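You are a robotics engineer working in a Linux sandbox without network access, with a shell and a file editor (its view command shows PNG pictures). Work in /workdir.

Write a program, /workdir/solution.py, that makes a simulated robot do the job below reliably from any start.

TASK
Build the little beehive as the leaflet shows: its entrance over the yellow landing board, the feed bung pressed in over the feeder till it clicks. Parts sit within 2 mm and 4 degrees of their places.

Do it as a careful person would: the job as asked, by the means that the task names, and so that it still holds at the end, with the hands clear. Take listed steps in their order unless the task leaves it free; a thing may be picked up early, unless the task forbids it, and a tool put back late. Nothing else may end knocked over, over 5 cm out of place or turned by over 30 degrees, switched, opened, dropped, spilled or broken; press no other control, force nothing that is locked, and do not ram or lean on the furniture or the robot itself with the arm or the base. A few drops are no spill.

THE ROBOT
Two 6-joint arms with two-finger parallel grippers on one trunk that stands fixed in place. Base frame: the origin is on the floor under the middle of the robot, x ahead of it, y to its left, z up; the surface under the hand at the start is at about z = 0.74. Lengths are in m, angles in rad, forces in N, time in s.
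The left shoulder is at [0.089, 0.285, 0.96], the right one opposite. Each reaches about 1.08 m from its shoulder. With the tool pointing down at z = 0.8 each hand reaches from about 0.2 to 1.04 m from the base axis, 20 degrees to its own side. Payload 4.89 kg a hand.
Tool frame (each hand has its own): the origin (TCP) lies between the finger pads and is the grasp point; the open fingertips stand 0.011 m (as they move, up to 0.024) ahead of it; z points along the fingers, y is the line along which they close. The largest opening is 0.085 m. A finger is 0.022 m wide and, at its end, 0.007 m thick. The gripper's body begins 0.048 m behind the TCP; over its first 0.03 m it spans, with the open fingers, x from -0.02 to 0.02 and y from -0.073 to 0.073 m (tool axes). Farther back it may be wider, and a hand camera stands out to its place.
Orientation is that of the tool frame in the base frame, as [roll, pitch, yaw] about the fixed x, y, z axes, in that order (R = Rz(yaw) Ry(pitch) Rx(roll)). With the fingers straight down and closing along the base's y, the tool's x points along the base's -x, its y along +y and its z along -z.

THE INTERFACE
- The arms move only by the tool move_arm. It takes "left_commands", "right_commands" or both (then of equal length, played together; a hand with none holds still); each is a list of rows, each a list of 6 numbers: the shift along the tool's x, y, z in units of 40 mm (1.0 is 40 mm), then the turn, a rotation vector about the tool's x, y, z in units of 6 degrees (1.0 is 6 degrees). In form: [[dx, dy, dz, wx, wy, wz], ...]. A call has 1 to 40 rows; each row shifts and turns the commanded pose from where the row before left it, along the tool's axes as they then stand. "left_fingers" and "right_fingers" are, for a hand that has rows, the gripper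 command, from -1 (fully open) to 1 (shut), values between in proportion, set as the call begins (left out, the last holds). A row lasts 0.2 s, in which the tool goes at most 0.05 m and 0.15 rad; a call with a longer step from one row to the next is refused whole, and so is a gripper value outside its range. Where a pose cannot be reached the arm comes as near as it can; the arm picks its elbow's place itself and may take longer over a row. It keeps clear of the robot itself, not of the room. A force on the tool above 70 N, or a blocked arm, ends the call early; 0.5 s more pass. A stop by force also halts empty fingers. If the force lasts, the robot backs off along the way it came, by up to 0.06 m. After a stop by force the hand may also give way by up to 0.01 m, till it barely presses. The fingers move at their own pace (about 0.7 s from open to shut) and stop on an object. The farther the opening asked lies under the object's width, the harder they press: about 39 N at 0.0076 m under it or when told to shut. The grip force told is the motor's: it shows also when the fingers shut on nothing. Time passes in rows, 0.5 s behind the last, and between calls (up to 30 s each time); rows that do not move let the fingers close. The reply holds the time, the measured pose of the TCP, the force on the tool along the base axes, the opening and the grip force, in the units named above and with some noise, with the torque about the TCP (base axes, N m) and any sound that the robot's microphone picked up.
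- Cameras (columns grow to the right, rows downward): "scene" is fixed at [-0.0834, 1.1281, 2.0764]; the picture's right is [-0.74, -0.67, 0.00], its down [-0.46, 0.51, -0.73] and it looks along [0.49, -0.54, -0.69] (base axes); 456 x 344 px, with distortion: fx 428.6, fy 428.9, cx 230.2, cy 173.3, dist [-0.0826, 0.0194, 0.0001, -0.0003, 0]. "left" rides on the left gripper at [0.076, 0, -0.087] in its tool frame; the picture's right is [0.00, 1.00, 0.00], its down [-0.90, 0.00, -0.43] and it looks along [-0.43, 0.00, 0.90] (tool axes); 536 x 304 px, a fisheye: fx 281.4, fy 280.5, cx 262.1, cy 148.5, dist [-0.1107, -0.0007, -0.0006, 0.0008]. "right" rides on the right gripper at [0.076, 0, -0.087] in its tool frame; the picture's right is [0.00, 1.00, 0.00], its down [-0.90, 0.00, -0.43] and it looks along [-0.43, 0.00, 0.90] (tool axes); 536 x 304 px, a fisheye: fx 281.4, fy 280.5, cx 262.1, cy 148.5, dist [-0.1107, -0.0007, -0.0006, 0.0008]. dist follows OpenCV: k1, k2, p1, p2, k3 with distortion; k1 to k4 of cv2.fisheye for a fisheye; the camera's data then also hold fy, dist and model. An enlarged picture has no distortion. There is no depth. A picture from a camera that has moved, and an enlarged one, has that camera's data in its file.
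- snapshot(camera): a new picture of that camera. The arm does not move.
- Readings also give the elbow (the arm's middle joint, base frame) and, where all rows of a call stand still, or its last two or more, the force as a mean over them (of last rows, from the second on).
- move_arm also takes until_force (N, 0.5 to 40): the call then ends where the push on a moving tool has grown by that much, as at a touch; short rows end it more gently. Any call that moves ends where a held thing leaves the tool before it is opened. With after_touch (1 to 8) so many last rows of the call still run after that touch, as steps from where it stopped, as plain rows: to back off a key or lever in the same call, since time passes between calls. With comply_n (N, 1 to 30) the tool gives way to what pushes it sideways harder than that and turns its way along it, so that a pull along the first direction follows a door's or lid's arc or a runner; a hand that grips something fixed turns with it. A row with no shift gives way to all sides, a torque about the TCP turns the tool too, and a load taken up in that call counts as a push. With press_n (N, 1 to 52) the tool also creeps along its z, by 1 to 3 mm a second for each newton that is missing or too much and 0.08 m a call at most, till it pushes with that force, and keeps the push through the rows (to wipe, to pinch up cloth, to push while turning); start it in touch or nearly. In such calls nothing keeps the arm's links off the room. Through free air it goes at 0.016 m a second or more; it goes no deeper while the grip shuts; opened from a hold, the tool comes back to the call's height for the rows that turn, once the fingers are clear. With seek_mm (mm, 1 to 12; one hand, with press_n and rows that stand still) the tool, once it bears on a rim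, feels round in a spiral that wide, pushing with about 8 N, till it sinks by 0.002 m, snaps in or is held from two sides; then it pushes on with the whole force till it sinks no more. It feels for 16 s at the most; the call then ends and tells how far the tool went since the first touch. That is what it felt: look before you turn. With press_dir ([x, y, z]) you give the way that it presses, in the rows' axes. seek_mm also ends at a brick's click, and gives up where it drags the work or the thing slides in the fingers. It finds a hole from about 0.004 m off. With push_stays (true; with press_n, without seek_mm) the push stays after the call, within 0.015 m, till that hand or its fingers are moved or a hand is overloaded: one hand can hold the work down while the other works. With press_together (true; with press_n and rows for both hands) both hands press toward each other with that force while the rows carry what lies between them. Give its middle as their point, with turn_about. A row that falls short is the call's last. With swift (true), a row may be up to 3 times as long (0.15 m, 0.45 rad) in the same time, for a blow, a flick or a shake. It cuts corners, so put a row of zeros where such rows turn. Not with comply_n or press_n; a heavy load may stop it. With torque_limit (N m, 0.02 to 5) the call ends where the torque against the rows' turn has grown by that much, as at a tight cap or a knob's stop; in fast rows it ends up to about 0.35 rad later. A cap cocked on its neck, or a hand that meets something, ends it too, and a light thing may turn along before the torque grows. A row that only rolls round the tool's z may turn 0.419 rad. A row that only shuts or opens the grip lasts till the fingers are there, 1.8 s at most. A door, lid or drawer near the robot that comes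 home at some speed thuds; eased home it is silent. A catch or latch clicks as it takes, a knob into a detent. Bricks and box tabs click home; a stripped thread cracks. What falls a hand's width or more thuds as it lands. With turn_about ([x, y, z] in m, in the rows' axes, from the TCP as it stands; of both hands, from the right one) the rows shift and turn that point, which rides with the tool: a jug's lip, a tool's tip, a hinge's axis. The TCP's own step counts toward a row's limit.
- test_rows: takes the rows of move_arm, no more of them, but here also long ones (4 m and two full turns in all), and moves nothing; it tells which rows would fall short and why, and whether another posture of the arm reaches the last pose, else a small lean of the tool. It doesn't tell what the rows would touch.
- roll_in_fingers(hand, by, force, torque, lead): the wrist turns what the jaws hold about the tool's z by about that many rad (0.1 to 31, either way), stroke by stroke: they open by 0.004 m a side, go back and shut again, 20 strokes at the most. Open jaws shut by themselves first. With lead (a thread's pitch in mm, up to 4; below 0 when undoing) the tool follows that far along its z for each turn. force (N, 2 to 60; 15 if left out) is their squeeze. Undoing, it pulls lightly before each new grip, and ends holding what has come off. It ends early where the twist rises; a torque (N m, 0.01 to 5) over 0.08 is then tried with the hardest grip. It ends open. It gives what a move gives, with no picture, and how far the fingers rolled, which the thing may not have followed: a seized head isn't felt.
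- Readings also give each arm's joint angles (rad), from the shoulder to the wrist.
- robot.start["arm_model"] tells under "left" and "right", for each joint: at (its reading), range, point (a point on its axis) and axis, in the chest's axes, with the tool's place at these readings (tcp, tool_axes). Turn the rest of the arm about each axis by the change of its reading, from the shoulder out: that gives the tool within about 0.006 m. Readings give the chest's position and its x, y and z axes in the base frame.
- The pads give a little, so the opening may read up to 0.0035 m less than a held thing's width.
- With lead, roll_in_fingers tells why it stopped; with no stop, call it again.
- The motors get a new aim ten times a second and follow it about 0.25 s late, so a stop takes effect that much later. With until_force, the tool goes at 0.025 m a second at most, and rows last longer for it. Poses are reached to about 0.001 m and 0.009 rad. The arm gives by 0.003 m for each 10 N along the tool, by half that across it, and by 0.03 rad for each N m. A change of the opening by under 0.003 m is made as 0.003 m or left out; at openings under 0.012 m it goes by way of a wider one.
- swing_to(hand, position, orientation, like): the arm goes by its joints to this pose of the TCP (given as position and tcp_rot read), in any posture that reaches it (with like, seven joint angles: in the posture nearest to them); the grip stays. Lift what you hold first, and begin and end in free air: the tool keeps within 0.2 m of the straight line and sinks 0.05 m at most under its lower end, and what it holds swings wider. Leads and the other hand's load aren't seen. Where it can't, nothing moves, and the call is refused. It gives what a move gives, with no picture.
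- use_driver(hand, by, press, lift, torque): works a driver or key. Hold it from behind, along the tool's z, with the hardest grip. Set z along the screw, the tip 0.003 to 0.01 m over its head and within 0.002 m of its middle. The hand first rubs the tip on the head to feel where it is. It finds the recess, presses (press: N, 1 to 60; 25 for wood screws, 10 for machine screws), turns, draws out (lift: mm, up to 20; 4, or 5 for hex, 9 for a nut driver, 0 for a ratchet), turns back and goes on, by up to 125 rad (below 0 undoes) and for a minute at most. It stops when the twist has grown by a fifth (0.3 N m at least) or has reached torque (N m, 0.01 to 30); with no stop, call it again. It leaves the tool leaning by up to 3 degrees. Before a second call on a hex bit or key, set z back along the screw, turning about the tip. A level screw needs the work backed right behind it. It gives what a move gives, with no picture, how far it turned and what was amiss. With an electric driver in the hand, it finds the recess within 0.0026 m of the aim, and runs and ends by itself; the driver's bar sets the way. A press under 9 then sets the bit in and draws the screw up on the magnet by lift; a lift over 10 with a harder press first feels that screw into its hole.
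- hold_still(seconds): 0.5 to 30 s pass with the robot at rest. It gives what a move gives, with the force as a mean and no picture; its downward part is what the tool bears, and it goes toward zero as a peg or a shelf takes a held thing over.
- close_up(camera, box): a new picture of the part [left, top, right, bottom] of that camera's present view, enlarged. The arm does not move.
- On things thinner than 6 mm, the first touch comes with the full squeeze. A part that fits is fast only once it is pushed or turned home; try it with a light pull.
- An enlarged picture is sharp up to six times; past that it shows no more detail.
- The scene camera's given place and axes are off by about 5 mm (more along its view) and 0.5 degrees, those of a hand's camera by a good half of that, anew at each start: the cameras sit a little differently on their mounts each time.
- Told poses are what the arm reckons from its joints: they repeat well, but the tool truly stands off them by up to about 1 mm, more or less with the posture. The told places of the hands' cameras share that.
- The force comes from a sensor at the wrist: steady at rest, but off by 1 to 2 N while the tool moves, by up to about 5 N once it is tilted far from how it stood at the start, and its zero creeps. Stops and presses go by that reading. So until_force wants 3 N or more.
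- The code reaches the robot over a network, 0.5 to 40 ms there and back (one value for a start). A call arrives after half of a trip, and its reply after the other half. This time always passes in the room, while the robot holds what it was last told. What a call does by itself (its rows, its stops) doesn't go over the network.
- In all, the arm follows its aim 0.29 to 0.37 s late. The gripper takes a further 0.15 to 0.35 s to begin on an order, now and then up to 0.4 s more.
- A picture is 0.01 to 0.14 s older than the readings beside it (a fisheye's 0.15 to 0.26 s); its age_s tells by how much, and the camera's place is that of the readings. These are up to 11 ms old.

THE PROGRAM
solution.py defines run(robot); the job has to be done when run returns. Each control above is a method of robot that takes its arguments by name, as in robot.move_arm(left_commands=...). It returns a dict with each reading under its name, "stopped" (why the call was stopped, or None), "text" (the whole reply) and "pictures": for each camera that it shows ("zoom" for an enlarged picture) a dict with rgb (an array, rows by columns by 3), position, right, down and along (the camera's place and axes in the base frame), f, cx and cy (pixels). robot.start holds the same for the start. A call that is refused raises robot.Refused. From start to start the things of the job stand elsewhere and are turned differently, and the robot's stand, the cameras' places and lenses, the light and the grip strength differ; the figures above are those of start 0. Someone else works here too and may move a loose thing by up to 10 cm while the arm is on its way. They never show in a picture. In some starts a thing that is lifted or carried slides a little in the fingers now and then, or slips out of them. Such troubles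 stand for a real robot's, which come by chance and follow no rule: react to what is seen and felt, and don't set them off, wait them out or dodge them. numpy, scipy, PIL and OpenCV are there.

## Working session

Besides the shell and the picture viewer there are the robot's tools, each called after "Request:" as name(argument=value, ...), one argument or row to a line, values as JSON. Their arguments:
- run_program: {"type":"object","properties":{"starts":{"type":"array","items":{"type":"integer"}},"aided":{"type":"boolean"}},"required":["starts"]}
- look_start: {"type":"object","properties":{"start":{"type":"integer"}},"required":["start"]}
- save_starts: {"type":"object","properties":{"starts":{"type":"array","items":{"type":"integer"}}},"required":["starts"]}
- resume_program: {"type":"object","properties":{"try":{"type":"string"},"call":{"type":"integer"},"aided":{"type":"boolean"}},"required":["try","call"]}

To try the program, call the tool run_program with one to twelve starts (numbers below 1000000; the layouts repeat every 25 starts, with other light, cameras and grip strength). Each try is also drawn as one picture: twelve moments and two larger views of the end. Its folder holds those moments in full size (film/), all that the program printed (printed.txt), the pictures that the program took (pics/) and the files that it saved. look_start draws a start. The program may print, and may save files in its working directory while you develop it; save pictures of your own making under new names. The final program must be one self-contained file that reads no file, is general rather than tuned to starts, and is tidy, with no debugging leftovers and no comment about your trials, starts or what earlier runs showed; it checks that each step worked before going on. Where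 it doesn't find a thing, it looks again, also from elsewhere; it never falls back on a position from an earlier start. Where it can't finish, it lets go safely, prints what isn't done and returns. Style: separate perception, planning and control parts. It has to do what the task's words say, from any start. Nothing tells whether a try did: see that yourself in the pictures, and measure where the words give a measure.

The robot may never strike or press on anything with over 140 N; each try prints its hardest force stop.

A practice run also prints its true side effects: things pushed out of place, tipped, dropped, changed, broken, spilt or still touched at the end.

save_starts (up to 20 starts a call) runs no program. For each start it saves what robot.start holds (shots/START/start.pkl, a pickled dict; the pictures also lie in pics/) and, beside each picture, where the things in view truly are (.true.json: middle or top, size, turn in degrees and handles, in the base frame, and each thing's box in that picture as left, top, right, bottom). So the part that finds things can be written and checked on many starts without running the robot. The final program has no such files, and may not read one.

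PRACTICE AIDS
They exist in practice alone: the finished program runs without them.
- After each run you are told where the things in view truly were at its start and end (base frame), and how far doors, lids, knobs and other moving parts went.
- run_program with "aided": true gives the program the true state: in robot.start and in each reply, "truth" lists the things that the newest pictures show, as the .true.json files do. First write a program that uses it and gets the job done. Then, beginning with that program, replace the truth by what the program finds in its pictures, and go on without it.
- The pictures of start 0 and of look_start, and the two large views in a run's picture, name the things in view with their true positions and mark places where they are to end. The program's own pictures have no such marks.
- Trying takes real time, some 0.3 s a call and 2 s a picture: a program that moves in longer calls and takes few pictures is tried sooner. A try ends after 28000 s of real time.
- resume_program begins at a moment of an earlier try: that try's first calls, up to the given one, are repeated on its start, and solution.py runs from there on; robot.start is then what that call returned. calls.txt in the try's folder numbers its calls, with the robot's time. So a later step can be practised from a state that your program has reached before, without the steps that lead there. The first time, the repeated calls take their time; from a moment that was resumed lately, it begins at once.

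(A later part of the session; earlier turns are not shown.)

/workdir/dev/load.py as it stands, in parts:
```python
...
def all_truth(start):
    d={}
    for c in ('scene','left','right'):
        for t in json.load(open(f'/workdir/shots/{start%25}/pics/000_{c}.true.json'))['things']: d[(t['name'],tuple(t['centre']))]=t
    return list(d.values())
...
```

```bash
cd /workdir; cat src/51_skills.py src/60_job.py; cat dev/debug.py
```

```text
# ======================================================================================
# Control: looking, taking and putting
# ======================================================================================

PARKED = {hand: pose([0.58, SIDE[hand] * 0.5, 1.07], TOOL_DOWN) for hand in HANDS}
IN_HAND = leeway_of((4, 1.5, 3), (1.2, 4, 1.2))
FIRM_IN_HAND = leeway_of((2, 1, 0.05), (1.2, 1, 1.2))
SLIPPED_IN_HAND = leeway_of((14, 2, 10), (2, 18, 2))
HOVER = 10 * MM
SEATED = 2 * MM
SEARCH_OFFSETS = np.array([(0, 0), (0, 0), (1, 0), (-1, 0), (0, 1), (0, -1), (1.4, 1.4), (-1.4, -1.4), (1.4, -1.4), (-1.4, 1.4)]) * MM


class Mishap(Exception):
    """Something went wrong that a new look and a new try may mend."""


@dataclasses.dataclass
class Hold:
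    """A thing in a hand: its pose in the tool's frame, the opening it gave, and where it came from.
    `bias` leads from the pose that a single picture suggests to the true one."""
    thing: Thing
    grip: Grip
    in_hand: np.ndarray
    opening: float
    origin: np.ndarray
    bias: np.ndarray = dataclasses.field(default_factory=lambda: np.eye(4))


def looking_at(target, length, heading, tilt):
    """The tool pose at which the hand's camera looks at the target from that far, tilted from straight down."""
    axes = rot_z(heading) @ rot_y(-tilt) @ TOOL_DOWN @ rot_z(90 * DEG)
    return pose(np.asarray(target) - length * axes[:, 2], axes) @ inverse(CAMERA_IN_TOOL)


class Skills:
    """Single actions, each of which checks its own outcome and raises Mishap where that is wrong."""

    def __init__(self, arms, scene, planner):
        self.arms, self.scene, self.planner = arms, scene, planner
        self.holds = {}

    # ---- moving about

    def move(self, hand, *targets, **options):
        """Moves on straight lines and keeps track of what the hand holds."""
        stopped = self.arms.move(hand, *targets, **options)
        hold = self.holds.get(hand)
        if hold:
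            hold.thing.pose = self.arms.tool(hand) @ hold.in_hand
            if self.arms.opening(hand) < hold.opening - min(0.6 * hold.opening, 4 * MM):
                del self.holds[hand]
                raise Mishap(f"the {hold.thing.kind.name} slipped out of the fingers")
        return stopped

    def travel(self, hand, tool, width=None):
        """Goes to the tool pose on a clear path."""
        hold = self.holds.get(hand)
        opening = max(self.arms.opening(hand), width or 0)
        way = self.planner.route(hand, self.arms.aim[hand], tool, opening, hold and hold.thing, hold and hold.in_hand)
        if way is None:
            raise Mishap(f"no clear path for the {hand} hand")
        stopped = self.move(hand, *way, step=0.025 if hold else 0.04, width=width)
        if stopped or distance(self.arms.tool(hand), tool) > 6 * MM:
            raise Mishap(f"the {hand} hand fell short ({stopped})")

    def park(self, hand):
        if distance(self.arms.aim[hand], PARKED[hand]) > 0.01:
            self.travel(hand, PARKED[hand])

    def steered(self, hand, tool):
        """The pose to command so that the tool, which stands a little off its command, gets to this one."""
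        return tool @ inverse(self.arms.tool(hand)) @ self.arms.aim[hand]

    # ---- looking

    def look(self, hand, points=None):
        return self.scene.veil([self.arms.picture(hand, points)])

    def survey(self):
        """Pictures of the whole table, some with the hands turned, as calibrating needs."""
        stations = [{hand: pose([x, y, 1.08], rot_y(-tilt * DEG) @ TOOL_DOWN) for hand, y in zip(HANDS, ys)}
                    for x, tilt, *ys in ((0.65, 0, 0.45, -0.15), (0.65, 0, 0.15, -0.45), (0.85, 6, 0.16, -0.45), (0.85, 6, 0.45, -0.16))]
        stations += [{hand: looking_at([0.76, SIDE[hand] * 0.25, 0.8], 0.3, heading * DEG, 15 * DEG) for hand in HANDS}
                     for heading in (85, -85)]
        views = []
        for station in stations:
            self.arms.move_both(station, WIDEST)
            views += [self.arms.picture(hand) for hand in HANDS]
        self.arms.move_both(PARKED)
        return views

    def fit_held(self, hand, start, views, leeway):
        tool = self.arms.tool(hand)
        pads = apply(tool, [0, 0, fingertip_ahead(self.holds[hand].grip.width) - 6 * MM])
        return fit_pose(self.holds[hand].thing.shape, start, views, leeway, pads, tool[:3, :3])

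    def sight_grasped(self, hand):
        """Measures the thing just gripped, which still stands where it stood. Tells whether it is there."""
        hold, thing = self.holds[hand], self.holds[hand].thing
        views = self.look(hand, apply(thing.pose, thing.shape.corners * 1.2))
        tool = self.arms.tool(hand)
        if tilt_of(thing.pose) > 2 * DEG:
            return self.sight_held(hand, views)
        place = fit_resting(thing.kind, thing.shape, tool @ hold.in_hand, views)
        quality = match(thing.shape, place, views)
        dbg_fit('grasped', thing, place, views, quality, tool) #DEBUG
        hold.in_hand, thing.pose = inverse(tool) @ place, place
        hold.bias = hold.in_hand @ inverse(self.fit_held(hand, place, views, IN_HAND)) @ tool
        dbg('    bias', (apply(hold.bias, [0, 0, 0.02]) / MM - [0, 0, 20]).round(1), (rot_vector(hold.bias[:3, :3]) / DEG).round(1)) #DEBUG
        return quality > 0.6 * GOOD_MATCH

    def sight_held(self, hand, views):
        """Measures how the held thing sits in the fingers now. Tells whether it was seen there."""
        hold, tool = self.holds[hand], self.arms.tool(hand)
        shape, expected = hold.thing.shape, tool @ inverse(hold.bias) @ hold.in_hand
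        fits = [self.fit_held(hand, expected, views, leeway) for leeway in (IN_HAND, SLIPPED_IN_HAND)]
        near, far = (match(shape, place, views) for place in fits)
        place = self.fit_held(hand, fits[1], views, IN_HAND) if far > 1.1 * near else fits[0]
        slid = (inverse(tool) @ place @ inverse(expected) @ tool)[2, 3]
        if abs(slid) < 1.3 * MM and turn_between(place, expected) < 2 * DEG:
            place = self.fit_held(hand, expected, views, FIRM_IN_HAND)
        place = tool @ hold.bias @ inverse(tool) @ place
        dbg_fit('held %.2f/%.2f slid %.1f' % (near, far, slid / MM), hold.thing, place, views, max(near, far), tool) #DEBUG
        if max(near, far) > 0.5 * GOOD_MATCH:
            hold.in_hand, hold.thing.pose = inverse(tool) @ place, place
        return max(near, far) > 0.5 * GOOD_MATCH

    # ---- taking and letting go

    def take(self, thing, move):
        """Looks at the thing from close by and takes it."""
        hand, grip, expected = move.hand, move.grip, thing.pose
        self.park(other_hand(hand))
        self.travel(hand, self.planner.viewpoint(hand, thing, thing.pose @ grip.tool, grip.opening), grip.opening)
        if not self.scene.update(thing, self.look(hand), 0.12):
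            raise Mishap(f"the {thing.kind.name} is not where it was")
        if distance(thing.pose, expected) > 6 * MM or turn_between(thing.pose, expected) > 8 * DEG:
            raise Mishap(f"the {thing.kind.name} has moved")
        self.grasp(hand, thing, grip)
        if not self.sight_grasped(hand):
            self.let_go(hand, grip.opening)
            raise Mishap(f"the {thing.kind.name} doesn't sit in the fingers as it should")

    def grasp(self, hand, thing, grip):
        tool = thing.pose @ grip.tool
        self.move(hand, backed(tool, 0.045))
        if self.move(hand, backed(tool, -2 * MM * grip.shallow), step=0.004, until_force=4 if grip.shallow else 6):
            short = (inverse(self.arms.tool(hand)) @ tool)[2, 3]
            self.move(hand, backed(self.arms.tool(hand), 0.6 * MM if short < 2.5 * MM else 0.06))
            if short >= 2.5 * MM:
                raise Mishap(f"the fingers met something on their way to the {thing.kind.name}")
        elif grip.shallow:
            self.move(hand, tool)
        opening = self.arms.set_fingers(hand, 0)
        if not max(grip.width - 4.5 * MM, 1.5 * MM) < opening < grip.width + 2.5 * MM:
            self.let_go(hand, grip.opening)
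            raise Mishap(f"the fingers missed the {thing.kind.name}")
        in_hand = inverse(self.arms.tool(hand)) @ thing.pose
        self.holds[hand] = Hold(thing, grip, shifted(in_hand, [0, inverse(grip.tool)[1, 3] - in_hand[1, 3], 0]), opening, thing.pose)

    def let_go(self, hand, width):
        self.holds.pop(hand, None)
        self.arms.set_fingers(hand, max(width, 13 * MM))
        self.move(hand, backed(self.arms.aim[hand], 0.03), step=0.01)
        self.move(hand, backed(self.arms.aim[hand], 0.05))

    def lift(self, hand):
        if self.move(hand, shifted(self.arms.aim[hand], LIFT_OFF * UP), step=0.004, until_force=15):
            raise Mishap(f"the {self.holds[hand].thing.kind.name} is stuck")

    def drag(self, hand, goal):
        hold = self.holds[hand]
        self.move(hand, shifted(self.arms.aim[hand], (goal - hold.thing.pose)[:3, 3] + 0.7 * MM * UP), step=0.005, until_force=15)
        self.let_go(hand, hold.grip.opening)

    # ---- putting

    def tool_for(self, hand, place):
        return place @ inverse(self.holds[hand].in_hand)

    def lower(self, hand, goal, force, beyond=3 * MM):
        """Lowers the held thing straight down until it bears. Returns how far over the goal it is then."""
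        thing = self.holds[hand].thing
        way = thing.pose[2, 3] - goal[2, 3] + beyond
        self.move(hand, shifted(self.arms.aim[hand], -way * UP), step=0.003, until_force=force)
        return (apply(thing.pose, thing.shape.centre) - apply(goal, thing.shape.centre))[2]

    def set_down(self, hand, goal):
        """Stands the held thing on the table, or wherever the goal is, and lets go."""
        hold = self.holds[hand]
        self.travel(hand, self.tool_for(hand, shifted(goal, LIFT_OFF * UP)))
        self.sight_held(hand, self.look(hand))
        self.move(hand, self.steered(hand, self.tool_for(hand, shifted(goal, 0.8 * LIFT_OFF * UP))), step=0.01)
        self.lower(hand, goal, 3 + 10 * hold.thing.kind.mass, 8 * MM)
        self.let_go(hand, hold.grip.opening)
        hold.thing.pose = goal

    def line_up(self, hand, place, heights):
        """Brings the held thing over the place, through these heights, so that its foot is exactly over it."""
        self.move(hand, self.steered(hand, self.tool_for(hand, shifted(place, heights[0] * UP))), step=0.01)
        for height in heights[1:]:
            off = (shifted(place, height * UP) - self.holds[hand].thing.pose)[:3, 3]
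            self.move(hand, shifted(self.arms.aim[hand], off), step=0.004)

    def fit_in(self, move, step, host):
        """Brings the held thing over its seat in the host, measures both, and lowers it in."""
        hand, hold, depth = move.hand, self.holds[move.hand], step.depth * MM
        seat = inverse(host.pose) @ move.goal
        stand_off = host.pose[:3, :3] @ np.multiply(step.stand_off, MM)
        self.travel(hand, self.tool_for(hand, shifted(move.goal, (depth + HOVER + 8 * MM) * UP + stand_off)))
        for number, offset in enumerate(SEARCH_OFFSETS):
            if number < 2:
                self.move(hand, self.tool_for(hand, shifted(host.pose @ seat, (depth + HOVER) * UP + stand_off)), step=0.01)
                around = [apply(place, hold.thing.shape.corners * 1.2) for place in (hold.thing.pose, host.pose @ seat)]
                views = self.look(hand, np.vstack(around + [apply(host.pose, host.shape.corners * 0.5)]))
                if not self.sight_held(hand, views):
                    raise Mishap(f"the {step.kind.name} doesn't sit in the fingers as it should")
                if not step.covers and not self.scene.update(host, self.scene.veil(views)):
                    raise Mishap(f"the {host.kind.name} is not where it was")
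            goal = host.pose @ seat
            aimed = shifted(goal, host.pose[:3, :2] @ offset)
            self.line_up(hand, aimed, depth + np.array([7, 4.5, 2.5]) * MM)
            over = self.lower(hand, shifted(goal, move.drop * UP), 5 + 10 * step.kind.mass, 0 if move.drop else 3 * MM)
            dbg(f'  lowered: over {over / MM:.1f} of {step.depth}, off {((inverse(goal) @ hold.thing.pose)[:2, 3] / MM).round(1)} F {self.arms.force(hand)}') #DEBUG
            if over < max(min(4 * MM, max(SEATED, depth / 10)), step.press * depth):
                return goal
            self.move(hand, shifted(self.arms.aim[hand], (depth - over - move.drop + 5 * MM) * UP), step=0.005)
        raise Mishap(f"the {step.kind.name} doesn't go in")

    def press_home(self, hand, thing):
        """Presses on the middle of the thing with shut fingers. Tells whether it clicked."""
        top = apply(thing.pose, [0, 0, thing.shape.corners[-1, 2]])
        turn = self.arms.aim[hand][:3, :3]
        tool = pose(top - turn[:, 2] * fingertip_ahead(0), turn)
        self.move(hand, shifted(tool, 0.02 * UP), width=0)
        self.move(hand, shifted(tool, -0.022 * UP), step=0.002, until_force=36)
        dbg(f'  pressed to {(self.arms.tool(hand) - tool)[2, 3] / MM:.1f}', self.arms.state['text'][-300:]) #DEBUG
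        self.move(hand, shifted(tool, 0.02 * UP), backed(shifted(tool, 0.02 * UP), 0.06))

    def pass_over(self, first, second):
        """Hands the held thing over to the other hand."""
        giver, taker, hold = first.hand, second.hand, self.holds[first.hand]
        thing = hold.thing
        self.travel(giver, self.tool_for(giver, first.goal))
        self.sight_held(giver, self.look(giver, apply(thing.pose, thing.shape.corners * 1.3)))
        self.travel(taker, backed(thing.pose @ second.grip.tool, 0.07), second.grip.opening)
        views = self.look(taker, apply(thing.pose, thing.shape.corners * 1.3))
        views[0].hidden.append((hand_shape(hold.opening), self.arms.tool(giver)))
        place = fit_pose(thing.shape, thing.pose, views, leeway_of((5, 5, 2), (3, 3, 3)), axes=self.arms.tool(taker)[:3, :3])
        dbg_fit('taker', thing, place, views, match(thing.shape, place, views)) #DEBUG
        if match(thing.shape, place, views) > 0.5 * GOOD_MATCH:
            thing.pose = place
        self.grasp(taker, thing, second.grip)
        self.let_go(giver, first.grip.opening + 8 * MM)
        self.park(giver)


# ======================================================================================
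# Control: the job
# ======================================================================================

TRIES = 8


class Builder:
    """Works through the leaflet. After a mishap it makes the hands free, looks again and plans anew."""

    def __init__(self, robot):
        self.arms, self.scene = Arms(robot), Scene()
        self.planner = Planner(self.scene)
        self.skills = Skills(self.arms, self.scene, self.planner)

    def build(self):
        missing = self.scene.take_stock(self.skills.survey())
        dbg_scene(self) #DEBUG
        self.persist(self.place_floor)
        for step in STEPS:
            self.persist(lambda: self.do_step(step))
        for hand in HANDS:
            self.skills.park(hand)

    def persist(self, action):
        """Calls the action until it tells that it is done."""
        for _ in range(TRIES):
            try:
                if action():
                    return
            except Mishap as mishap:
                print("Trying again:", mishap)
                if self.skills.holds:
                    raise
        raise Mishap("too many tries")

    def shift(self, thing, move):
        dbg(f'shift {thing.kind.name} {move.hand} to {move.goal[:2, 3].round(3)} cost {move.cost:.1f}') #DEBUG
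        self.skills.take(thing, move)
        self.skills.lift(move.hand)
        self.skills.set_down(move.hand, move.goal)

    def pull_nearer(self, thing):
        move = self.planner.drag(thing)
        if move:
            dbg(f'drag {thing.kind.name} {move.hand} to {move.goal[:2, 3].round(3)} cost {move.cost:.1f}') #DEBUG
            self.skills.take(thing, move)
            self.skills.drag(move.hand, move.goal)
        return bool(move)

    def place_floor(self):
        floor = self.scene.of(HIVE_FLOOR)[0]
        pickups = self.planner.pickups(floor)
        if (not pickups or pickups[0][0] > 3) and self.pull_nearer(floor):
            return False
        if self.planner.site is None:
            self.planner.site = self.planner.choose_site()
            dbg('site', self.planner.site[:2, 3].round(3), yaw_of(self.planner.site) / DEG) #DEBUG
        for thing in self.planner.in_the_way():
            move = self.planner.set_aside(thing)
            if move:
                self.shift(thing, move)
                return False
        if distance(floor.pose, self.planner.site) > 5 * MM:
            self.shift(floor, self.planner.transfer(floor, [self.planner.site]))
        floor.built = True
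        return True

    def do_step(self, step):
        host = self.scene.of(step.host)[0]
        thing = [thing for thing in self.scene.of(step.kind) if thing.loose][0]
        goals = step.goals(host.pose)
        move = self.planner.transfer(thing, goals, step)
        if (not move or move.cost > 4) and any(not grip.balanced for grip in step.kind.grips) and self.pull_nearer(thing):
            return False
        first = move
        if not move:
            first, move = self.planner.hand_over(thing, goals, step) or (None, None)
        if not move:
            self.shift(thing, self.planner.set_aside(thing, lambda: self.planner.transfer(thing, goals, step)))
            return False
        dbg(f'STEP {thing.kind.name} {move.hand} tilt {180 - tilt_of(move.goal @ move.grip.tool) / DEG:.0f} cost {move.cost:.1f} t={self.arms.state["clock"]}') #DEBUG
        hand, seat = move.hand, inverse(host.pose) @ move.goal
        if step.covers:
            self.skills.park(other_hand(hand))
            self.skills.travel(hand, self.planner.viewpoint(hand, thing, move.goal @ move.grip.tool, WIDEST), WIDEST)
            self.scene.update(host, self.skills.look(hand))
        self.skills.take(thing, first)
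        self.skills.lift(first.hand)
        if first is not move:
            self.skills.pass_over(first, move)
        move.goal = host.pose @ seat
        goal = self.skills.fit_in(move, step, host)
        self.skills.let_go(hand, move.grip.width + LET_GO)
        thing.pose, thing.built = goal, True
        if step.press:
            self.skills.press_home(hand, thing)
        dbg_verify(self, hand, thing, host) #DEBUG
        return True


def run(robot):
    dbg_start(robot) #DEBUG
    Builder(robot).build()

# ---- debugging (dev builds only)
import os, pickle, time
_D={'n':0,'t0':time.time(),'robot':None,'verbose':False}
def dbg(*a): print(*a,flush=True)
def dbg_start(robot): _D['robot']=robot
def _overlay(view,items):
    im=np.ascontiguousarray(np.clip(view.rgb*(110/view.rgb.mean()),0,255).astype(np.uint8))
    k=2 if im.shape[0]<400 else 1
    im=cv2.resize(im,None,fx=k,fy=k,interpolation=cv2.INTER_CUBIC)
    for shape,place in items:
        p,_=shape.outline(apply(inverse(place),view.eye)); p=apply(place,p); p=p[view.sees(p,skip=shape)]
        for q in (view.project(p)+0.5)*k-0.5: cv2.circle(im,(int(q[0]*16),int(q[1]*16)),12,(0,255,0),-1,cv2.LINE_AA,4)
    return im
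def dbg_fit(tag,thing,place,views,quality,tool=None):
    if _D['robot'] is None: return
    _D['n']+=1; R=np.eye(3) if tool is None else tool[:3,:3]; c=thing.shape.centre
    d=R.T@(apply(place,c)-apply(thing.pose,c))/MM; r=R.T@rot_vector(place[:3,:3]@thing.pose[:3,:3].T)/DEG
    print(f"  #{_D['n']} {tag} {thing.kind.name} q{quality:.2f} d{d.round(1)} r{r.round(1)}",flush=True)
    cv2.imwrite(f"f{_D['n']:03d}.jpg",_overlay(views[0],[(thing.shape,place)])[:,:,::-1])
    v=views[0]
    pickle.dump(dict(told=v.told,focal=v.focal,middle=v.middle,model=v.model,dist=v.dist,rgb=v.rgb,hand=v.hand,tool=v.tool,opening=v.opening,mount=v.source.mount,tone=v.source.table_tone,
        kind=thing.kind.name,before=thing.pose,after=place,hidden=[(s.boxes,s.low,s.high,p) for s,p in v.hidden if s is not thing.shape]),open(f"f{_D['n']:03d}.pkl",'wb'))
def dbg_call(arms,chunk,options):
    s=arms.state
    extra=[l for l in s['text'].split('\n') if l.split(':')[0] not in s]
    with open('moves.txt','a') as f:
        for h in chunk: print(s['clock'],h,len(chunk[h])-1,options,s[h+'_position'],'F',s[h+'_force'],s[h+'_ft_torque'],'w',s[h+'_opening'],s[h+'_grasp_force'],s['stopped'],extra,file=f)
    if any('sound' in l or 'heard' in l or 'click' in l for l in s['text'].split('\n')): print('  SOUND',[l for l in s['text'].split('\n') if 'sound' in l or 'heard' in l or 'click' in l])
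def dbg_scene(b):
    print('cams',*[np.r_[c.mount[:3,3]/MM,rot_vector(c.mount[:3,:3])/DEG].round(1) for c in b.arms.cameras.values()],len(b.scene.things),f"real {time.time()-_D['t0']:.0f}")
def dbg_verify(b,hand,thing,host):
    views=b.skills.look(hand); b.scene.update(host,views); b.scene.veil(views)
    place=fit_pose(thing.shape,thing.pose,views,leeway_of((3,3,5),(3,3,3)))
    dbg_fit('verify',thing,place,views,match(thing.shape,place,views),host.pose)
```

```bash
cd /workdir; cat dev/ed.py dev/load.py dev/pl.py dev/st.py dev/mont.py; ls runs; ls runs/014_start0 | head -30; cat runs/014_start0/printed.txt | head -150
```

```text
def sub(f,a,b):
    f='/workdir/src/'+f
    s=open(f).read(); assert s.count(a)==1,(f,a,s.count(a)); open(f,'w').write(s.replace(a,b))
def between(f,a,b,new):
    """replace from the start of a up to (not including) b"""
    f='/workdir/src/'+f
    s=open(f).read(); assert s.count(a)==1,(f,a,s.count(a)); i=s.index(a); j=s.index(b,i+1) if b else len(s)
    open(f,'w').write(s[:i]+new+s[j:])
import glob, pickle, json, sys, os
_src=''.join(open(f).read() for f in sorted(glob.glob('/workdir/src/*.py'))+['/workdir/dev/debug.py'])
exec(compile(_src,'solution','exec'),globals())
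def overlay(view,items,scale=1,col=(0,255,0)):
    im=np.ascontiguousarray(np.clip(view.rgb*(110/view.rgb.mean()),0,255).astype(np.uint8))
    if scale!=1: im=cv2.resize(im,None,fx=scale,fy=scale,interpolation=cv2.INTER_CUBIC)
    for shape,place in items:
        p,_=shape.outline(apply(inverse(place),view.eye))
        p=apply(place,p); p=p[view.sees(p,skip=shape)]
        for q in (view.project(p)+0.5)*scale-0.5:
            cv2.circle(im,(int(q[0]*16),int(q[1]*16)),12,col,-1,cv2.LINE_AA,4)
    return im
def tile(ims,cols,out='/tmp/a.png'):
    h=max(i.shape[0] for i in ims); w=max(i.shape[1] for i in ims)
    W=np.zeros((h*((len(ims)+cols-1)//cols),w*cols,3),np.uint8)
    for k,i in enumerate(ims): W[(k//cols)*h:(k//cols)*h+i.shape[0],(k%cols)*w:(k%cols)*w+i.shape[1]]=i
    cv2.imwrite(out,W[:,:,::-1])
def getview(run,name,cal=None):
    cal=cal or pickle.load(open(f'/workdir/runs/{run}/cal.pkl','rb'))
    z=pickle.load(open(f'/workdir/runs/{run}/{name}.pkl','rb'))
    c=Camera(); c.mount=cal[z['hand']]; v=View(z,c,z['hand'],pose(z['position'],np.array([z['right'],z['down'],z['along']]).T)@inverse(CAMERA_IN_TOOL),0.085); v.hidden=[]; v.truth=z.get('truth'); v.z=z
    return v,cal.get(name.rsplit('_',1)[0])
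def ortho(v,T,axis,val,ra,rb,k=4,tick=10,gain=None):
    ia,ib=[i for i in range(3) if i!=axis]
    A,B=np.meshgrid(np.arange(ra[0],ra[1],1/k),np.arange(rb[1],rb[0],-1/k))
    P=np.zeros(A.shape+(3,)); P[...,ia]=A; P[...,ib]=B; P[...,axis]=val
    im=cv2.remap(v.rgb,v.project(apply(T,P*MM)).astype(np.float32),None,cv2.INTER_CUBIC)
    im=np.clip(im*(gain or 120/v.rgb.mean()),0,255).astype(np.uint8); o=im.copy()
    for a in range(int(np.ceil(ra[0]/tick))*tick,ra[1],tick):
        x=int((a-ra[0])*k); cv2.line(o,(x,0),(x,9999),(0,255,255),1); 
    for b in range(int(np.ceil(rb[0]/tick))*tick,rb[1],tick):
        y=int((rb[1]-b)*k); cv2.line(o,(0,y),(9999,y),(0,255,255),1)
    im=cv2.addWeighted(im,0.8,o,0.2,0)
    for a in range(int(np.ceil(ra[0]/tick))*tick,ra[1],tick): cv2.putText(im,str(a),(int((a-ra[0])*k)-8,12),0,0.35,(255,255,255),1)
    for b in range(int(np.ceil(rb[0]/tick))*tick,rb[1],tick): cv2.putText(im,str(b),(2,int((rb[1]-b)*k)+4),0,0.35,(255,255,255),1)
    return im
def unraw(d,mounts):
    v=View.__new__(View); v.__dict__.update(d); v.source=mounts[d['hand']]; v._gradients={}; v.told=v.tool@CAMERA_IN_TOOL
    v.hidden=[(hand_shape(v.opening,False),v.tool)] if v.hand else []
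    return v
def all_truth(start):
    d={}
    for c in ('scene','left','right'):
        for t in json.load(open(f'/workdir/shots/{start%25}/pics/000_{c}.true.json'))['things']: d[(t['name'],tuple(t['centre']))]=t
    return list(d.values())
KINDS={k.name:k for k in list(globals().values()) if isinstance(k,Kind)}
class _Boxes(Shape):
    def __init__(s,low,high): s.low,s.high=low,high
def getfit(run,n):
    d=pickle.load(open(glob.glob(f'/workdir/runs/{run}*/f{n:03d}.pkl')[0],'rb'))
    c=Camera(); c.mount=d['mount']; c.table_tone=d['tone']
    v=View.__new__(View); v.__dict__.update({k:d[k] for k in 'told focal middle model dist rgb hand tool opening'.split()}); v.source=c; v._gradients={}
    v.hidden=[(_Boxes(l,h),p) for b,l,h,p in d['hidden']]
    return v,KINDS[d['kind']],d['before'],d['after']
from load import *
from dims import truth_pose,PARTS
import time
KN={'hive floor':HIVE_FLOOR,'hive body':HIVE_BODY,'mesh screen':MESH_SCREEN,'fondant feeder':FONDANT_FEEDER,'wax frame':WAX_FRAME,'division board':DIVISION_BOARD,'crown board':CROWN_BOARD,'hive roof':HIVE_ROOF,'feed bung':FEED_BUNG,'cell plug':CELL_PLUG,'entrance slide':ENTRANCE_SLIDE,'bung block':BUNG_BLOCK,'frame rack':FRAME_RACK}
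def scene_of(s):
    sc=Scene()
    for t in all_truth(s):
        if t['name'] in KN:
            k=KN[t['name']]; sc.things.append(Thing(k,truth_pose(t) if k.grips else flat_pose(*t['centre'][:2],t['yaw']*DEG)))
    c=np.vstack([apply(t.pose,t.shape.corners)[:,:2] for t in sc.things]); x0=c[:,0].min()-0.0
    sc.table=cv2.convexHull(np.float32([[x0,-0.66],[x0,0.55],[1.25,0.55],[1.25,-0.66]]))
    r=sc.of(HIVE_ROOF)[0]
    sc.things.append(Thing(LEAFLET_STAND,flat_pose(apply(r.pose,r.shape.corners)[:,0].max()+0.025,-0.35,0)))
    return sc
def desc(m,th):
    t=th.pose@m.grip.tool
    return f"{m.hand[0]}{np.degrees(np.arccos(-t[2,2])):.0f}:{m.cost:.1f}"+(f"d{m.drop/MM:.0f}" if m.drop else '')
def do(P,th,m,tag,out,step=None):
    a=shifted(th.pose@m.grip.tool,LIFT_OFF*UP); b=shifted(m.goal@m.grip.tool,((step.depth*MM+0.008) if step else LIFT_OFF)*UP)
    r=P.route(m.hand,a,b,m.grip.width,th,inverse(m.grip.tool))
    out.append(f"{tag}{th.kind.name[:3]} {desc(m,th)}{'' if r else ' NOROUTE'}"); th.pose=m.goal
def sim(s):
    sc=scene_of(s); P=Planner(sc); out=[]
    miss=[k.name for k in KN.values() if not sc.of(k)]
    fl=sc.of(HIVE_FLOOR)[0]
    pk=P.pickups(fl)
    if not pk or pk[0][0]>2.5:
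        m=P.drag(fl)
        if m: out.append(f'dragfloor {desc(m,fl)} {distance(m.goal,fl.pose)/MM:.0f}'); fl.pose=m.goal
        else: out.append('NODRAG floor')
    P.site=P.choose_site()
    if P.site is None: return out+['NOSITE']
    out.append(f"site {P.site[:2,3].round(2)} {yaw_of(P.site)/DEG:.0f}")
    for th in P.in_the_way():
        m=P.set_aside(th)
        if m: do(P,th,m,'aside ',out); out[-1]+=str(th.pose[:2,3].round(2))
        else: out.append('NOASIDE '+th.kind.name); sc.things.remove(th)
    if P.site is not fl.pose:
        m=P.transfer(fl,[P.site])
        if m: do(P,fl,m,'',out)
        else: out.append('NOFLOOR'); fl.pose=P.site
    fl.built=True
    for st in STEPS:
        c=[t for t in sc.of(st.kind) if t.loose]
        if not c: continue
        th=c[0]; goals=st.kind.alike(sc.of(st.host)[0].pose@pose(np.array(st.seat)*MM))
        m=P.transfer(th,goals,st)
        if (not m or m.cost>4) and st.kind in (HIVE_BODY,HIVE_ROOF):
            d=P.drag(th)
            if d: out.append(f'drag({m and round(m.cost,1)}) {desc(d,th)} {distance(d.goal,th.pose)/MM:.0f}'); th.pose=d.goal; m=P.transfer(th,goals,st)
            else: out.append('NODRAG')
        if not m and st.kind is ENTRANCE_SLIDE:
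            h=P.hand_over(th,goals,st)
            if h: out.append('over '+desc(h[0],th)); th.pose=h[0].goal; m=h[1]
        if not m:
            a=P.set_aside(th,lambda:P.transfer(th,goals,st))
            if a: do(P,th,a,'stage ',out); m=P.transfer(th,goals,st)
        if m: do(P,th,m,'',out,st)
        else: out.append('FAIL '+st.kind.name); th.pose=goals[0]
        th.built=True
    return out+miss
if __name__=='__main__':
    for s in map(int,sys.argv[1:]):
        t0=time.time(); o=sim(s); print(s,f'{time.time()-t0:.0f}s',*o,sep=' | ',flush=True)
from load import *
from dims import truth_pose,PARTS
import time
NAMES={'floor':'hive floor','body':'hive body','feeder':'fondant feeder','roof':'hive roof','rack':'frame rack'}
def errors(scene,s):
    tr=all_truth(s); out=[]
    for th in scene.things:
        n=NAMES.get(th.kind.name,th.kind.name)
        Ts=[truth_pose(t) if th.kind.grips else flat_pose(*t['centre'][:2],t['yaw']*DEG) for t in tr if t['name']==n]
        if not Ts: out.append(f"{n[:5]}@{th.pose[:2,3].round(2)}"); continue
        e=min(Ts,key=lambda q:distance(q,th.pose)); a=min(turn_between(q,th.pose) for q in th.kind.alike(e))
        out.append(f"{th.kind.name[:5]} {distance(e,th.pose)/MM:.1f}/{0 if th.kind.turns==12 else a/DEG:.1f}")
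    return out
if __name__=='__main__':
  for s in map(int,sys.argv[1:]):
    m={c:Camera() for c in HANDS}
    d=pickle.load(open(f'/workdir/runs/011_start{s}/data.pkl','rb'))
    vs=[unraw(x,m) for x in d['survey']+d['turn']]
    t0=time.time(); sc=Scene(); miss=sc.take_stock(vs)
    print('\n',s,round(time.time()-t0),miss and [k.name for k in miss],*errors(sc,s),sep=', '); print('   table',sc.table[:,0].min(0).round(2),sc.table[:,0].max(0).round(2))
    print('   cams',*[np.r_[c.mount[:3,3]/MM,rot_vector(c.mount[:3,:3])/DEG].round(2) for c in m.values()])
import sys
from PIL import Image, ImageDraw
def mont(files,cols,size=None,out='/tmp/a.png'):
    ims=[Image.open(f).convert('RGB') for f in files]
    w=size or max(i.width for i in ims)
    ims=[i.resize((w,int(i.height*w/i.width)),Image.LANCZOS) if size else i for i in ims]
    h=max(i.height for i in ims)
    W=Image.new('RGB',(w*cols,h*((len(ims)+cols-1)//cols)))
    for k,(i,f) in enumerate(zip(ims,files)):
        ImageDraw.Draw(i).text((4,4),f.split('/')[-1],fill=(255,255,0)); W.paste(i,((k%cols)*w,(k//cols)*h))
    W.save(out)
if __name__=='__main__':
    mont(sys.argv[3:],int(sys.argv[1]),int(sys.argv[2]) or None)
003_start0
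004_start0
005_start4
006_start21
007_start21
008_start21
009_start21
010_start15
010_start17
010_start19
010_start3
010_start5
010_start6
011_start15
011_start17
011_start19
011_start5
012_start0
013_start0
014_start0
015_start0
calls.txt
f001.jpg
f001.pkl
f002.jpg
f002.pkl
f003.jpg
f003.pkl
f004.jpg
f004.pkl
f005.jpg
f005.pkl
f006.jpg
f006.pkl
f007.jpg
f007.pkl
f008.jpg
f008.pkl
f009.jpg
f009.pkl
f010.jpg
f010.pkl
f011.jpg
f011.pkl
f012.jpg
f012.pkl
f013.jpg
f013.pkl
f014.jpg
f014.pkl
f015.jpg
cams [ 0.5  0.6  5.8  0.1 -0.1 -0. ] [-0.2 -0.2  4.1 -0.  -0.1  0.2] 16 real 105
site [0.72 0.08] -90.00000000000001
shift feeder left to [0.845 0.325] cost 0.5
  #1 update feeder q0.31 d[ 0.4 -0.9 -0.1] r[0.  0.  0.1]
  #2 grasped feeder q0.24 d[-0.1 -0.6  0.2] r[ 0.  -0.  -0.4]
    bias [ 0.5 -0.3 -1.6] [ 0.   0.1 -0.3]
  #3 held 0.57/0.57 slid -0.1 feeder q0.57 d[ 0.  -0.2 -0.1] r[-0.2 -0.1 -0.1]
shift floor left to [0.72 0.08] cost 1.9
  #4 update floor q0.47 d[ 0.6 -0.1 -0.1] r[0. 0. 0.]
  #5 grasped floor q0.52 d[ 0.1 -0.8 -0. ] r[-0. -0. -0.]
    bias [-0.2  0.   0.2] [-0.1  0.2 -0. ]
  #6 held 0.45/0.44 slid 0.0 floor q0.45 d[-0.1 -0.2 -0.4] r[-0.1 -0.   0. ]
STEP mesh screen right tilt 0 cost 0.8 t=124.6
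  #7 update mesh screen q0.56 d[ 0.2 -0.5  0. ] r[ 0. -0. -0.]
  #8 grasped mesh screen q0.53 d[-0.5 -0.4 -0.1] r[ 0.   0.  -0.3]
    bias [-0.4  0.   1.8] [ 0.1  0.5 -0. ]
  #9 held 0.60/0.59 slid -0.0 mesh screen q0.60 d[ 0.1  0.1 -0.2] r[ 0.1 -0.1 -0.1]
  #10 update floor q0.43 d[-0.4 -0.4 -0. ] r[ 0.   0.  -0.5]
  lowered: over 0.3 of 6, off [-0.2  0.5] F [-0.1  0.4  1.2]
  #11 update floor q0.36 d[ 0.7 -0.7 -0. ] r[ 0.  0. -0.]
  #12 verify mesh screen q0.51 d[-0.2 -0.8  1.1] r[-0.2  0.2  0.6]
STEP body left tilt 0 cost 0.4 t=160.1
  #13 update body q0.40 d[-0.1  0.1 -0.2] r[-0. -0. -0.]
  #14 grasped body q0.46 d[ 0. -1. -0.] r[-0.   0.1  0.1]
    bias [ 0.  -0.   0.1] [ 0.1  0.  -0. ]
  #15 held 0.44/0.44 slid 0.1 body q0.44 d[-0.1  0.2 -0.1] r[-0.2 -0.  -0.1]
  #16 update floor q0.29 d[ 0.7 -0.6 -0. ] r[ 0.  -0.   0.3]
  lowered: over -0.1 of 6, off [ 0.8 -0.2] F [-1.1  0.4  2.2]
  #17 update floor q0.27 d[ 0.5  7.6 -0. ] r[ 0.   0.  -0.1]
  #18 verify body q0.20 d[ 1.1 -1.  -0.8] r[-0.5  0.1 -0.1]
STEP entrance slide right tilt 10 cost 0.6 t=209.4
  #19 update entrance slide q0.71 d[ 2.5  1.2 -3.2] r[-4.1 -1.8 -2.6]
Trying again: the entrance slide has moved
STEP entrance slide right tilt 10 cost 0.6 t=224.9
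  #20 update entrance slide q0.67 d[ 0.3 -0.4 -1.1] r[-0.6 -0.4 -0. ]
  #21 held 0.71/0.71 slid 0.0 entrance slide q0.71 d[-0.4  0.8 -0. ] r[-0.1 -0.1  0.4]
  #22 held 0.57/0.56 slid 0.2 entrance slide q0.57 d[ 0.   0.2 -0. ] r[-0.   0.1  0. ]
  #23 taker entrance slide q0.44 d[-1.2  0.3  1. ] r[ 1.4  0.6 -0.3]
  #24 held 0.67/0.67 slid -0.3 entrance slide q0.67 d[0.1 0.1 0. ] r[-0.1  0.6 -0.1]
  #25 update body q0.58 d[-0.3 -7.3  0.1] r[ 0.   0.  -0.2]
  lowered: over 0.7 of 51, off [-0.3  0.3] F [0.8 1.2 1. ]
  #26 update body q0.50 d[-0.3 -0.5  0.1] r[0. 0. 0.]
  #27 verify entrance slide q0.30 d[-0.1 -0.9 -1.1] r[-3.2  0.1  1. ]
STEP division board left tilt 0 cost 0.0 t=301.1
  #28 update division board q0.62 d[-0.2  0.   0. ] r[ 0.  -0.  -0.2]
  #29 grasped division board q0.54 d[-0.5 -0.2 -0. ] r[-0.  -0.  -0.2]
    bias [-0.1 -0.1  0.3] [0.2 0.1 0.1]
  #30 held 0.61/0.63 slid -0.3 division board q0.63 d[ 0.  -0.1 -0. ] r[0.1 0.1 0. ]
  #31 update body q0.59 d[ 1.   0.5 -0. ] r[0.  0.  0.2]
  lowered: over 0.4 of 104, off [-0.6  0.4] F [-0.2  1.   0.8]
  #32 update body q0.45 d[-0.5 -0.5 -0.1] r[0. 0. 0.]
  #33 verify division board q0.75 d[-2.5 -0.9  2. ] r[-0.5  1.5 -0.3]
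STEP feeder left tilt 0 cost 0.4 t=343.0
  #34 update feeder q0.31 d[ 0.1 -0.3 -0.1] r[-0.   0.  -0.3]
  #35 grasped feeder q0.31 d[-0.1 -0.2 -0. ] r[-0.  -0.  -1.2]
    bias [ 0.3 -1.  -1.8] [ 0.1  0.1 -1.3]
  #36 held 0.74/0.74 slid 0.1 feeder q0.74 d[0.1 0.3 0.5] r[-0.1  0.2  0.2]
  #37 update body q0.38 d[-0.1  0.   0. ] r[ 0. -0. -0.]
  lowered: over -0.0 of 104, off [0.7 0.3] F [ 0.4  0.8 -2.3]
  #38 update body q0.47 d[ 0.4 -1.1  0. ] r[ 0.  -0.  -0.4]
  #39 verify feeder q0.42 d[-0.1  1.4 -1.9] r[ 0.4  0.  -0.3]
STEP wax frame left tilt 0 cost 2.0 t=384.1
  #40 update wax frame q0.50 d[-0.3 -0.   0. ] r[-0.  -0.  -0.1]
  #41 grasped wax frame q0.54 d[-0.4 -0.6 -0. ] r[-0. -0.  0.]
    bias [-0.7 -0.1  0.6] [0.  0.1 0.1]
  #42 held 0.61/0.63 slid -0.5 wax frame q0.63 d[-0.3  0.  -0. ] r[-0.1  0.4  0. ]
  #43 update body q0.60 d[ 0.5  0.6 -0. ] r[ 0.  0. -0.]
  lowered: over 0.6 of 88, off [0.  0.1] F [ 0.2 -0.2 -0.2]
  #44 update body q0.50 d[-0.4 -0.3 -0.1] r[0. 0. 0.]
  #45 verify wax frame q0.57 d[0.  0.2 7.7] r[ 1.1 -0.   0. ]
STEP wax frame left tilt 0 cost 1.4 t=421.0
  #46 update wax frame q0.56 d[0.3 0.1 0. ] r[-0.  -0.  -0.1]
  #47 grasped wax frame q0.57 d[-0.1 -0.8 -0. ] r[-0.  -0.   0.1]
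    bias [-0.2 -0.1  0.8] [ 0.1 -0.3  0.1]
  #48 held 0.73/0.72 slid -0.4 wax frame q0.73 d[ 0.2  0.1 -0. ] r[-0.  -0.  -0.1]
  #49 update body q0.54 d[ 0.4  0.4 -0. ] r[ 0.   0.  -0.1]
  lowered: over 1.3 of 88, off [-0.2 -0.3] F [0.7 0.3 0.9]
  #50 update body q0.50 d[-0.3 -0.8 -0.1] r[ 0.   0.  -0.1]
  #51 verify wax frame q0.47 d[-0.3  2.   7.3] r[-1.6 -0.   0.1]
STEP wax frame left tilt 0 cost 2.7 t=456.8
  #52 update wax frame q0.64 d[-0.1  0.1  0. ] r[-0. -0. -0.]
  #53 grasped wax frame q0.66 d[-0.4  0.1 -0. ] r[ 0.  -0.  -0.1]
    bias [-0.3  0.1  1.1] [ 0.  -0.6 -0.1]
  #54 held 0.57/0.70 slid 0.4 wax frame q0.70 d[ 0.3 -0.1  0.1] r[-0.   0.  -0.2]
  #55 update body q0.52 d[0.5 0.7 0. ] r[0.  0.  0.1]
  lowered: over -0.1 of 88, off [ 1.  -0.4] F [ 0.6  0.  -0.2]
  #56 update body q0.45 d[-0.2 -0.7 -0.1] r[-0.  0. -0.]
  #57 verify wax frame q0.56 d[ 0.2 -2.9  5.8] r[-0.2  0.2  0.1]
STEP crown board left tilt 0 cost 0.0 t=491.5
  #58 update body q0.39 d[-0.6  0.2 -0. ] r[ 0. -0.  0.]
  #59 update crown board q0.60 d[ 0.7 -0.2  0. ] r[-0. -0.  0.]
  #60 grasped crown board q0.52 d[-0.8 -0.1 -0.2] r[ 0.  -0.1  0. ]
    bias [-0.4 -0.   0.7] [0.1 1.3 0. ]
  #61 held 0.55/0.55 slid -0.3 crown board q0.55 d[ 0.   0.  -0.1] r[ 0.1  0.2 -0. ]
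  lowered: over 0.5 of 4, off [0.2 0.3] F [-0.4 -0.6  0.8]
  #62 update body q0.26 d[ 0.8 -0.6 -0. ] r[ 0.  -0.  -1.2]
  #63 verify crown board q0.43 d[-0.5 -1.4  0.6] r[-0.2 -0.1  1.2]
STEP feed bung right tilt 0 cost 1.1 t=526.5
  #64 update feed bung q0.37 d[ 0.7 -0.4 -0.1] r[-0.  0. -0.]
  #65 grasped feed bung q0.30 d[-0.6  0.   0.1] r[-0.  0. -0.]
    bias [ 0.5  0.  -0.6] [ 0.1  0.3 -0. ]
  #66 held 0.31/0.31 slid -0.1 feed bung q0.31 d[-0.   0.1  0.3] r[-0.6  0.1 -0. ]
  #67 update crown board q0.31 d[-1.5  1.4  0.1] r[ 0.  -0.   0.8]
  lowered: over 3.2 of 11, off [0.6 0.1] F [0.4 0.5 1.4]
  SOUND ['heard: snap']
  pressed to 2.3 665, -2.443]
chest position: [0.0, 0.0, 0.9602]
chest axes: [[1.0, 0.0001, 0.0001], [-0.0001, 1.0, 0.0], [-0.0001, 0.0, 1.0]]
heard: snap
stopped in row 21 (right hand): the force on the tool changed by as much as was asked; the commanded pose now lies on the row's line, as far along as the tool got
  #68 update crown board q0.33 d[ 0.2 -0.4 -0. ] r[ 0.  -0.   0.5]
  #69 verify feed bung q0.58 d[-2.1  1.6 -4. ] r[ 2.7  0.3 -0. ]
STEP cell plug left tilt 0 cost 1.4 t=574.5
  #70 update cell plug q0.55 d[ 1.2 -0.3 -0. ] r[-0.  0. -0.]
  #71 grasped cell plug q0.44 d[-0.4 -0.5  0. ] r[-0. -0. -0.]
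    bias [ 1.8  0.1 -2.1] [ 0.1  0.7 -0. ]
  #72 held 0.46/0.45 slid 1.0 cell plug q0.46 d[-0.1 -0.3 -0.2] r[-0.1 -0.5  0. ]
  #73 update crown board q0.53 d[0.5 0.3 0.1] r[ 0.   0.  -0.1]
  lowered: over 0.4 of 17.5, off [-0.   0.1] F [0.  0.1 1. ]
  pressed to 0.4 out the tool's z of: [4.189, -1.745]
chest position: [0.0001, 0.0, 0.9602]
chest axes: [[1.0, 0.0, 0.0], [0.0, 1.0, 0.0], [0.0, 0.0, 1.0]]
stopped in row 22 (left hand): the force on the tool changed by as much as was asked; the commanded pose now lies on the row's line, as far along as the tool got
  #74 update crown board q0.46 d[-0.2 -0.4 -0. ] r[ 0.  0. -0.]
  #75 verify cell plug q0.79 d[-1.4  0.6 -0.7] r[ 1.5  2.6 -0. ]
STEP roof right tilt 0 cost 0.1 t=631.9
  #76 update crown board q0.36 d[ 0.1 -0.6 -0. ] r[-0. -0. -0.]
  #77 update roof q0.36 d[ 0.3 -0.2 -0.1] r[-0.  -0.  -0.4]
  #78 grasped roof q0.47 d[-0.3  0.8  0. ] r[ 0.  -0.   0.2]
    bias [ 0.1 -0.1 -0.4] [-0.6  0.3  0.1]
  #79 held 0.57/0.56 slid 0.1 roof q0.57 d[-0.1  0.1 -0.3] r[-0.1  0.   0.1]
  lowered: over -0.1 of 22, off [-0.3 -0.2] F [ 0.2  0.6 -1.4]
  #80 update crown board q0.00 d[0. 0. 0.] r[-0. -0.  0.]
  #81 verify roof q0.50 d[-0.6  1.7 -2.1] r[-0.9  0.6 -0.1]
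```

```bash
cd /workdir/dev; python3 - <<'E'
import json,glob,numpy as np
from load import all_truth
for s in range(25):
    d=json.load(open(f'/workdir/shots/{s}/pics/000_scene.json'))
    tr=all_truth(s); ys=[t['centre'][1] for t in tr]; 
    r=min(tr,key=lambda t:t['centre'][1])
    print(s,np.round(d['position'],2),round(min(ys),2),r['name'],round(r['centre'][0],2),round(max(ys),2))
E
python3 mont.py 3 600 /workdir/shots/{0,1,2,3,5,7}/pics/000_scene.png
```

```text
0 [-0.08  1.13  2.08] -0.41 feed bung 0.72 0.57
1 [0.14 0.85 1.18] -0.42 feed bung 0.68 0.55
2 [0.41 1.17 1.4 ] -0.53 feed bung 0.71 0.42
3 [-0.16  0.76  1.44] -0.5 feed bung 0.77 0.34
4 [0.13 0.88 1.08] -0.33 bung block 0.69 0.53
5 [0.39 0.84 1.12] -0.58 cell plug 0.71 0.34
6 [0.23 0.79 1.19] -0.49 cell plug 0.76 0.47
7 [0.19 0.7  1.23] -0.46 feed bung 0.79 0.46
8 [0.32 0.82 1.23] -0.5 feed bung 0.71 0.44
9 [-0.03  1.16  1.22] -0.46 feed bung 0.71 0.54
10 [0.41 1.03 1.14] -0.4 cell plug 0.78 0.58
11 [0.04 0.72 1.13] -0.38 bung block 0.69 0.46
12 [0.26 0.87 1.31] -0.38 bung block 0.74 0.51
13 [0.3  0.87 1.08] -0.51 feed bung 0.74 0.48
14 [0.39 0.84 1.23] -0.46 cell plug 0.72 0.45
15 [ 0.61 -0.34  1.86] -0.54 cell plug 0.71 0.36
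16 [0.17 1.15 1.21] -0.54 cell plug 0.73 0.39
17 [0.03 1.07 1.19] -0.52 feed bung 0.61 0.37
18 [0.23 0.79 1.23] -0.51 feed bung 0.79 0.39
19 [0.1  1.47 1.33] -0.57 feed bung 0.72 0.4
20 [0.06 1.1  1.3 ] -0.5 feed bung 0.77 0.41
21 [0.11 1.26 1.45] -0.3 feed bung 0.72 0.6
22 [0.03 0.56 1.28] -0.53 feed bung 0.87 0.39
23 [0.12 1.33 1.17] -0.39 cell plug 0.82 0.58
24 [ 0.62 -0.21  1.92] -0.55 cell plug 0.83 0.43
```

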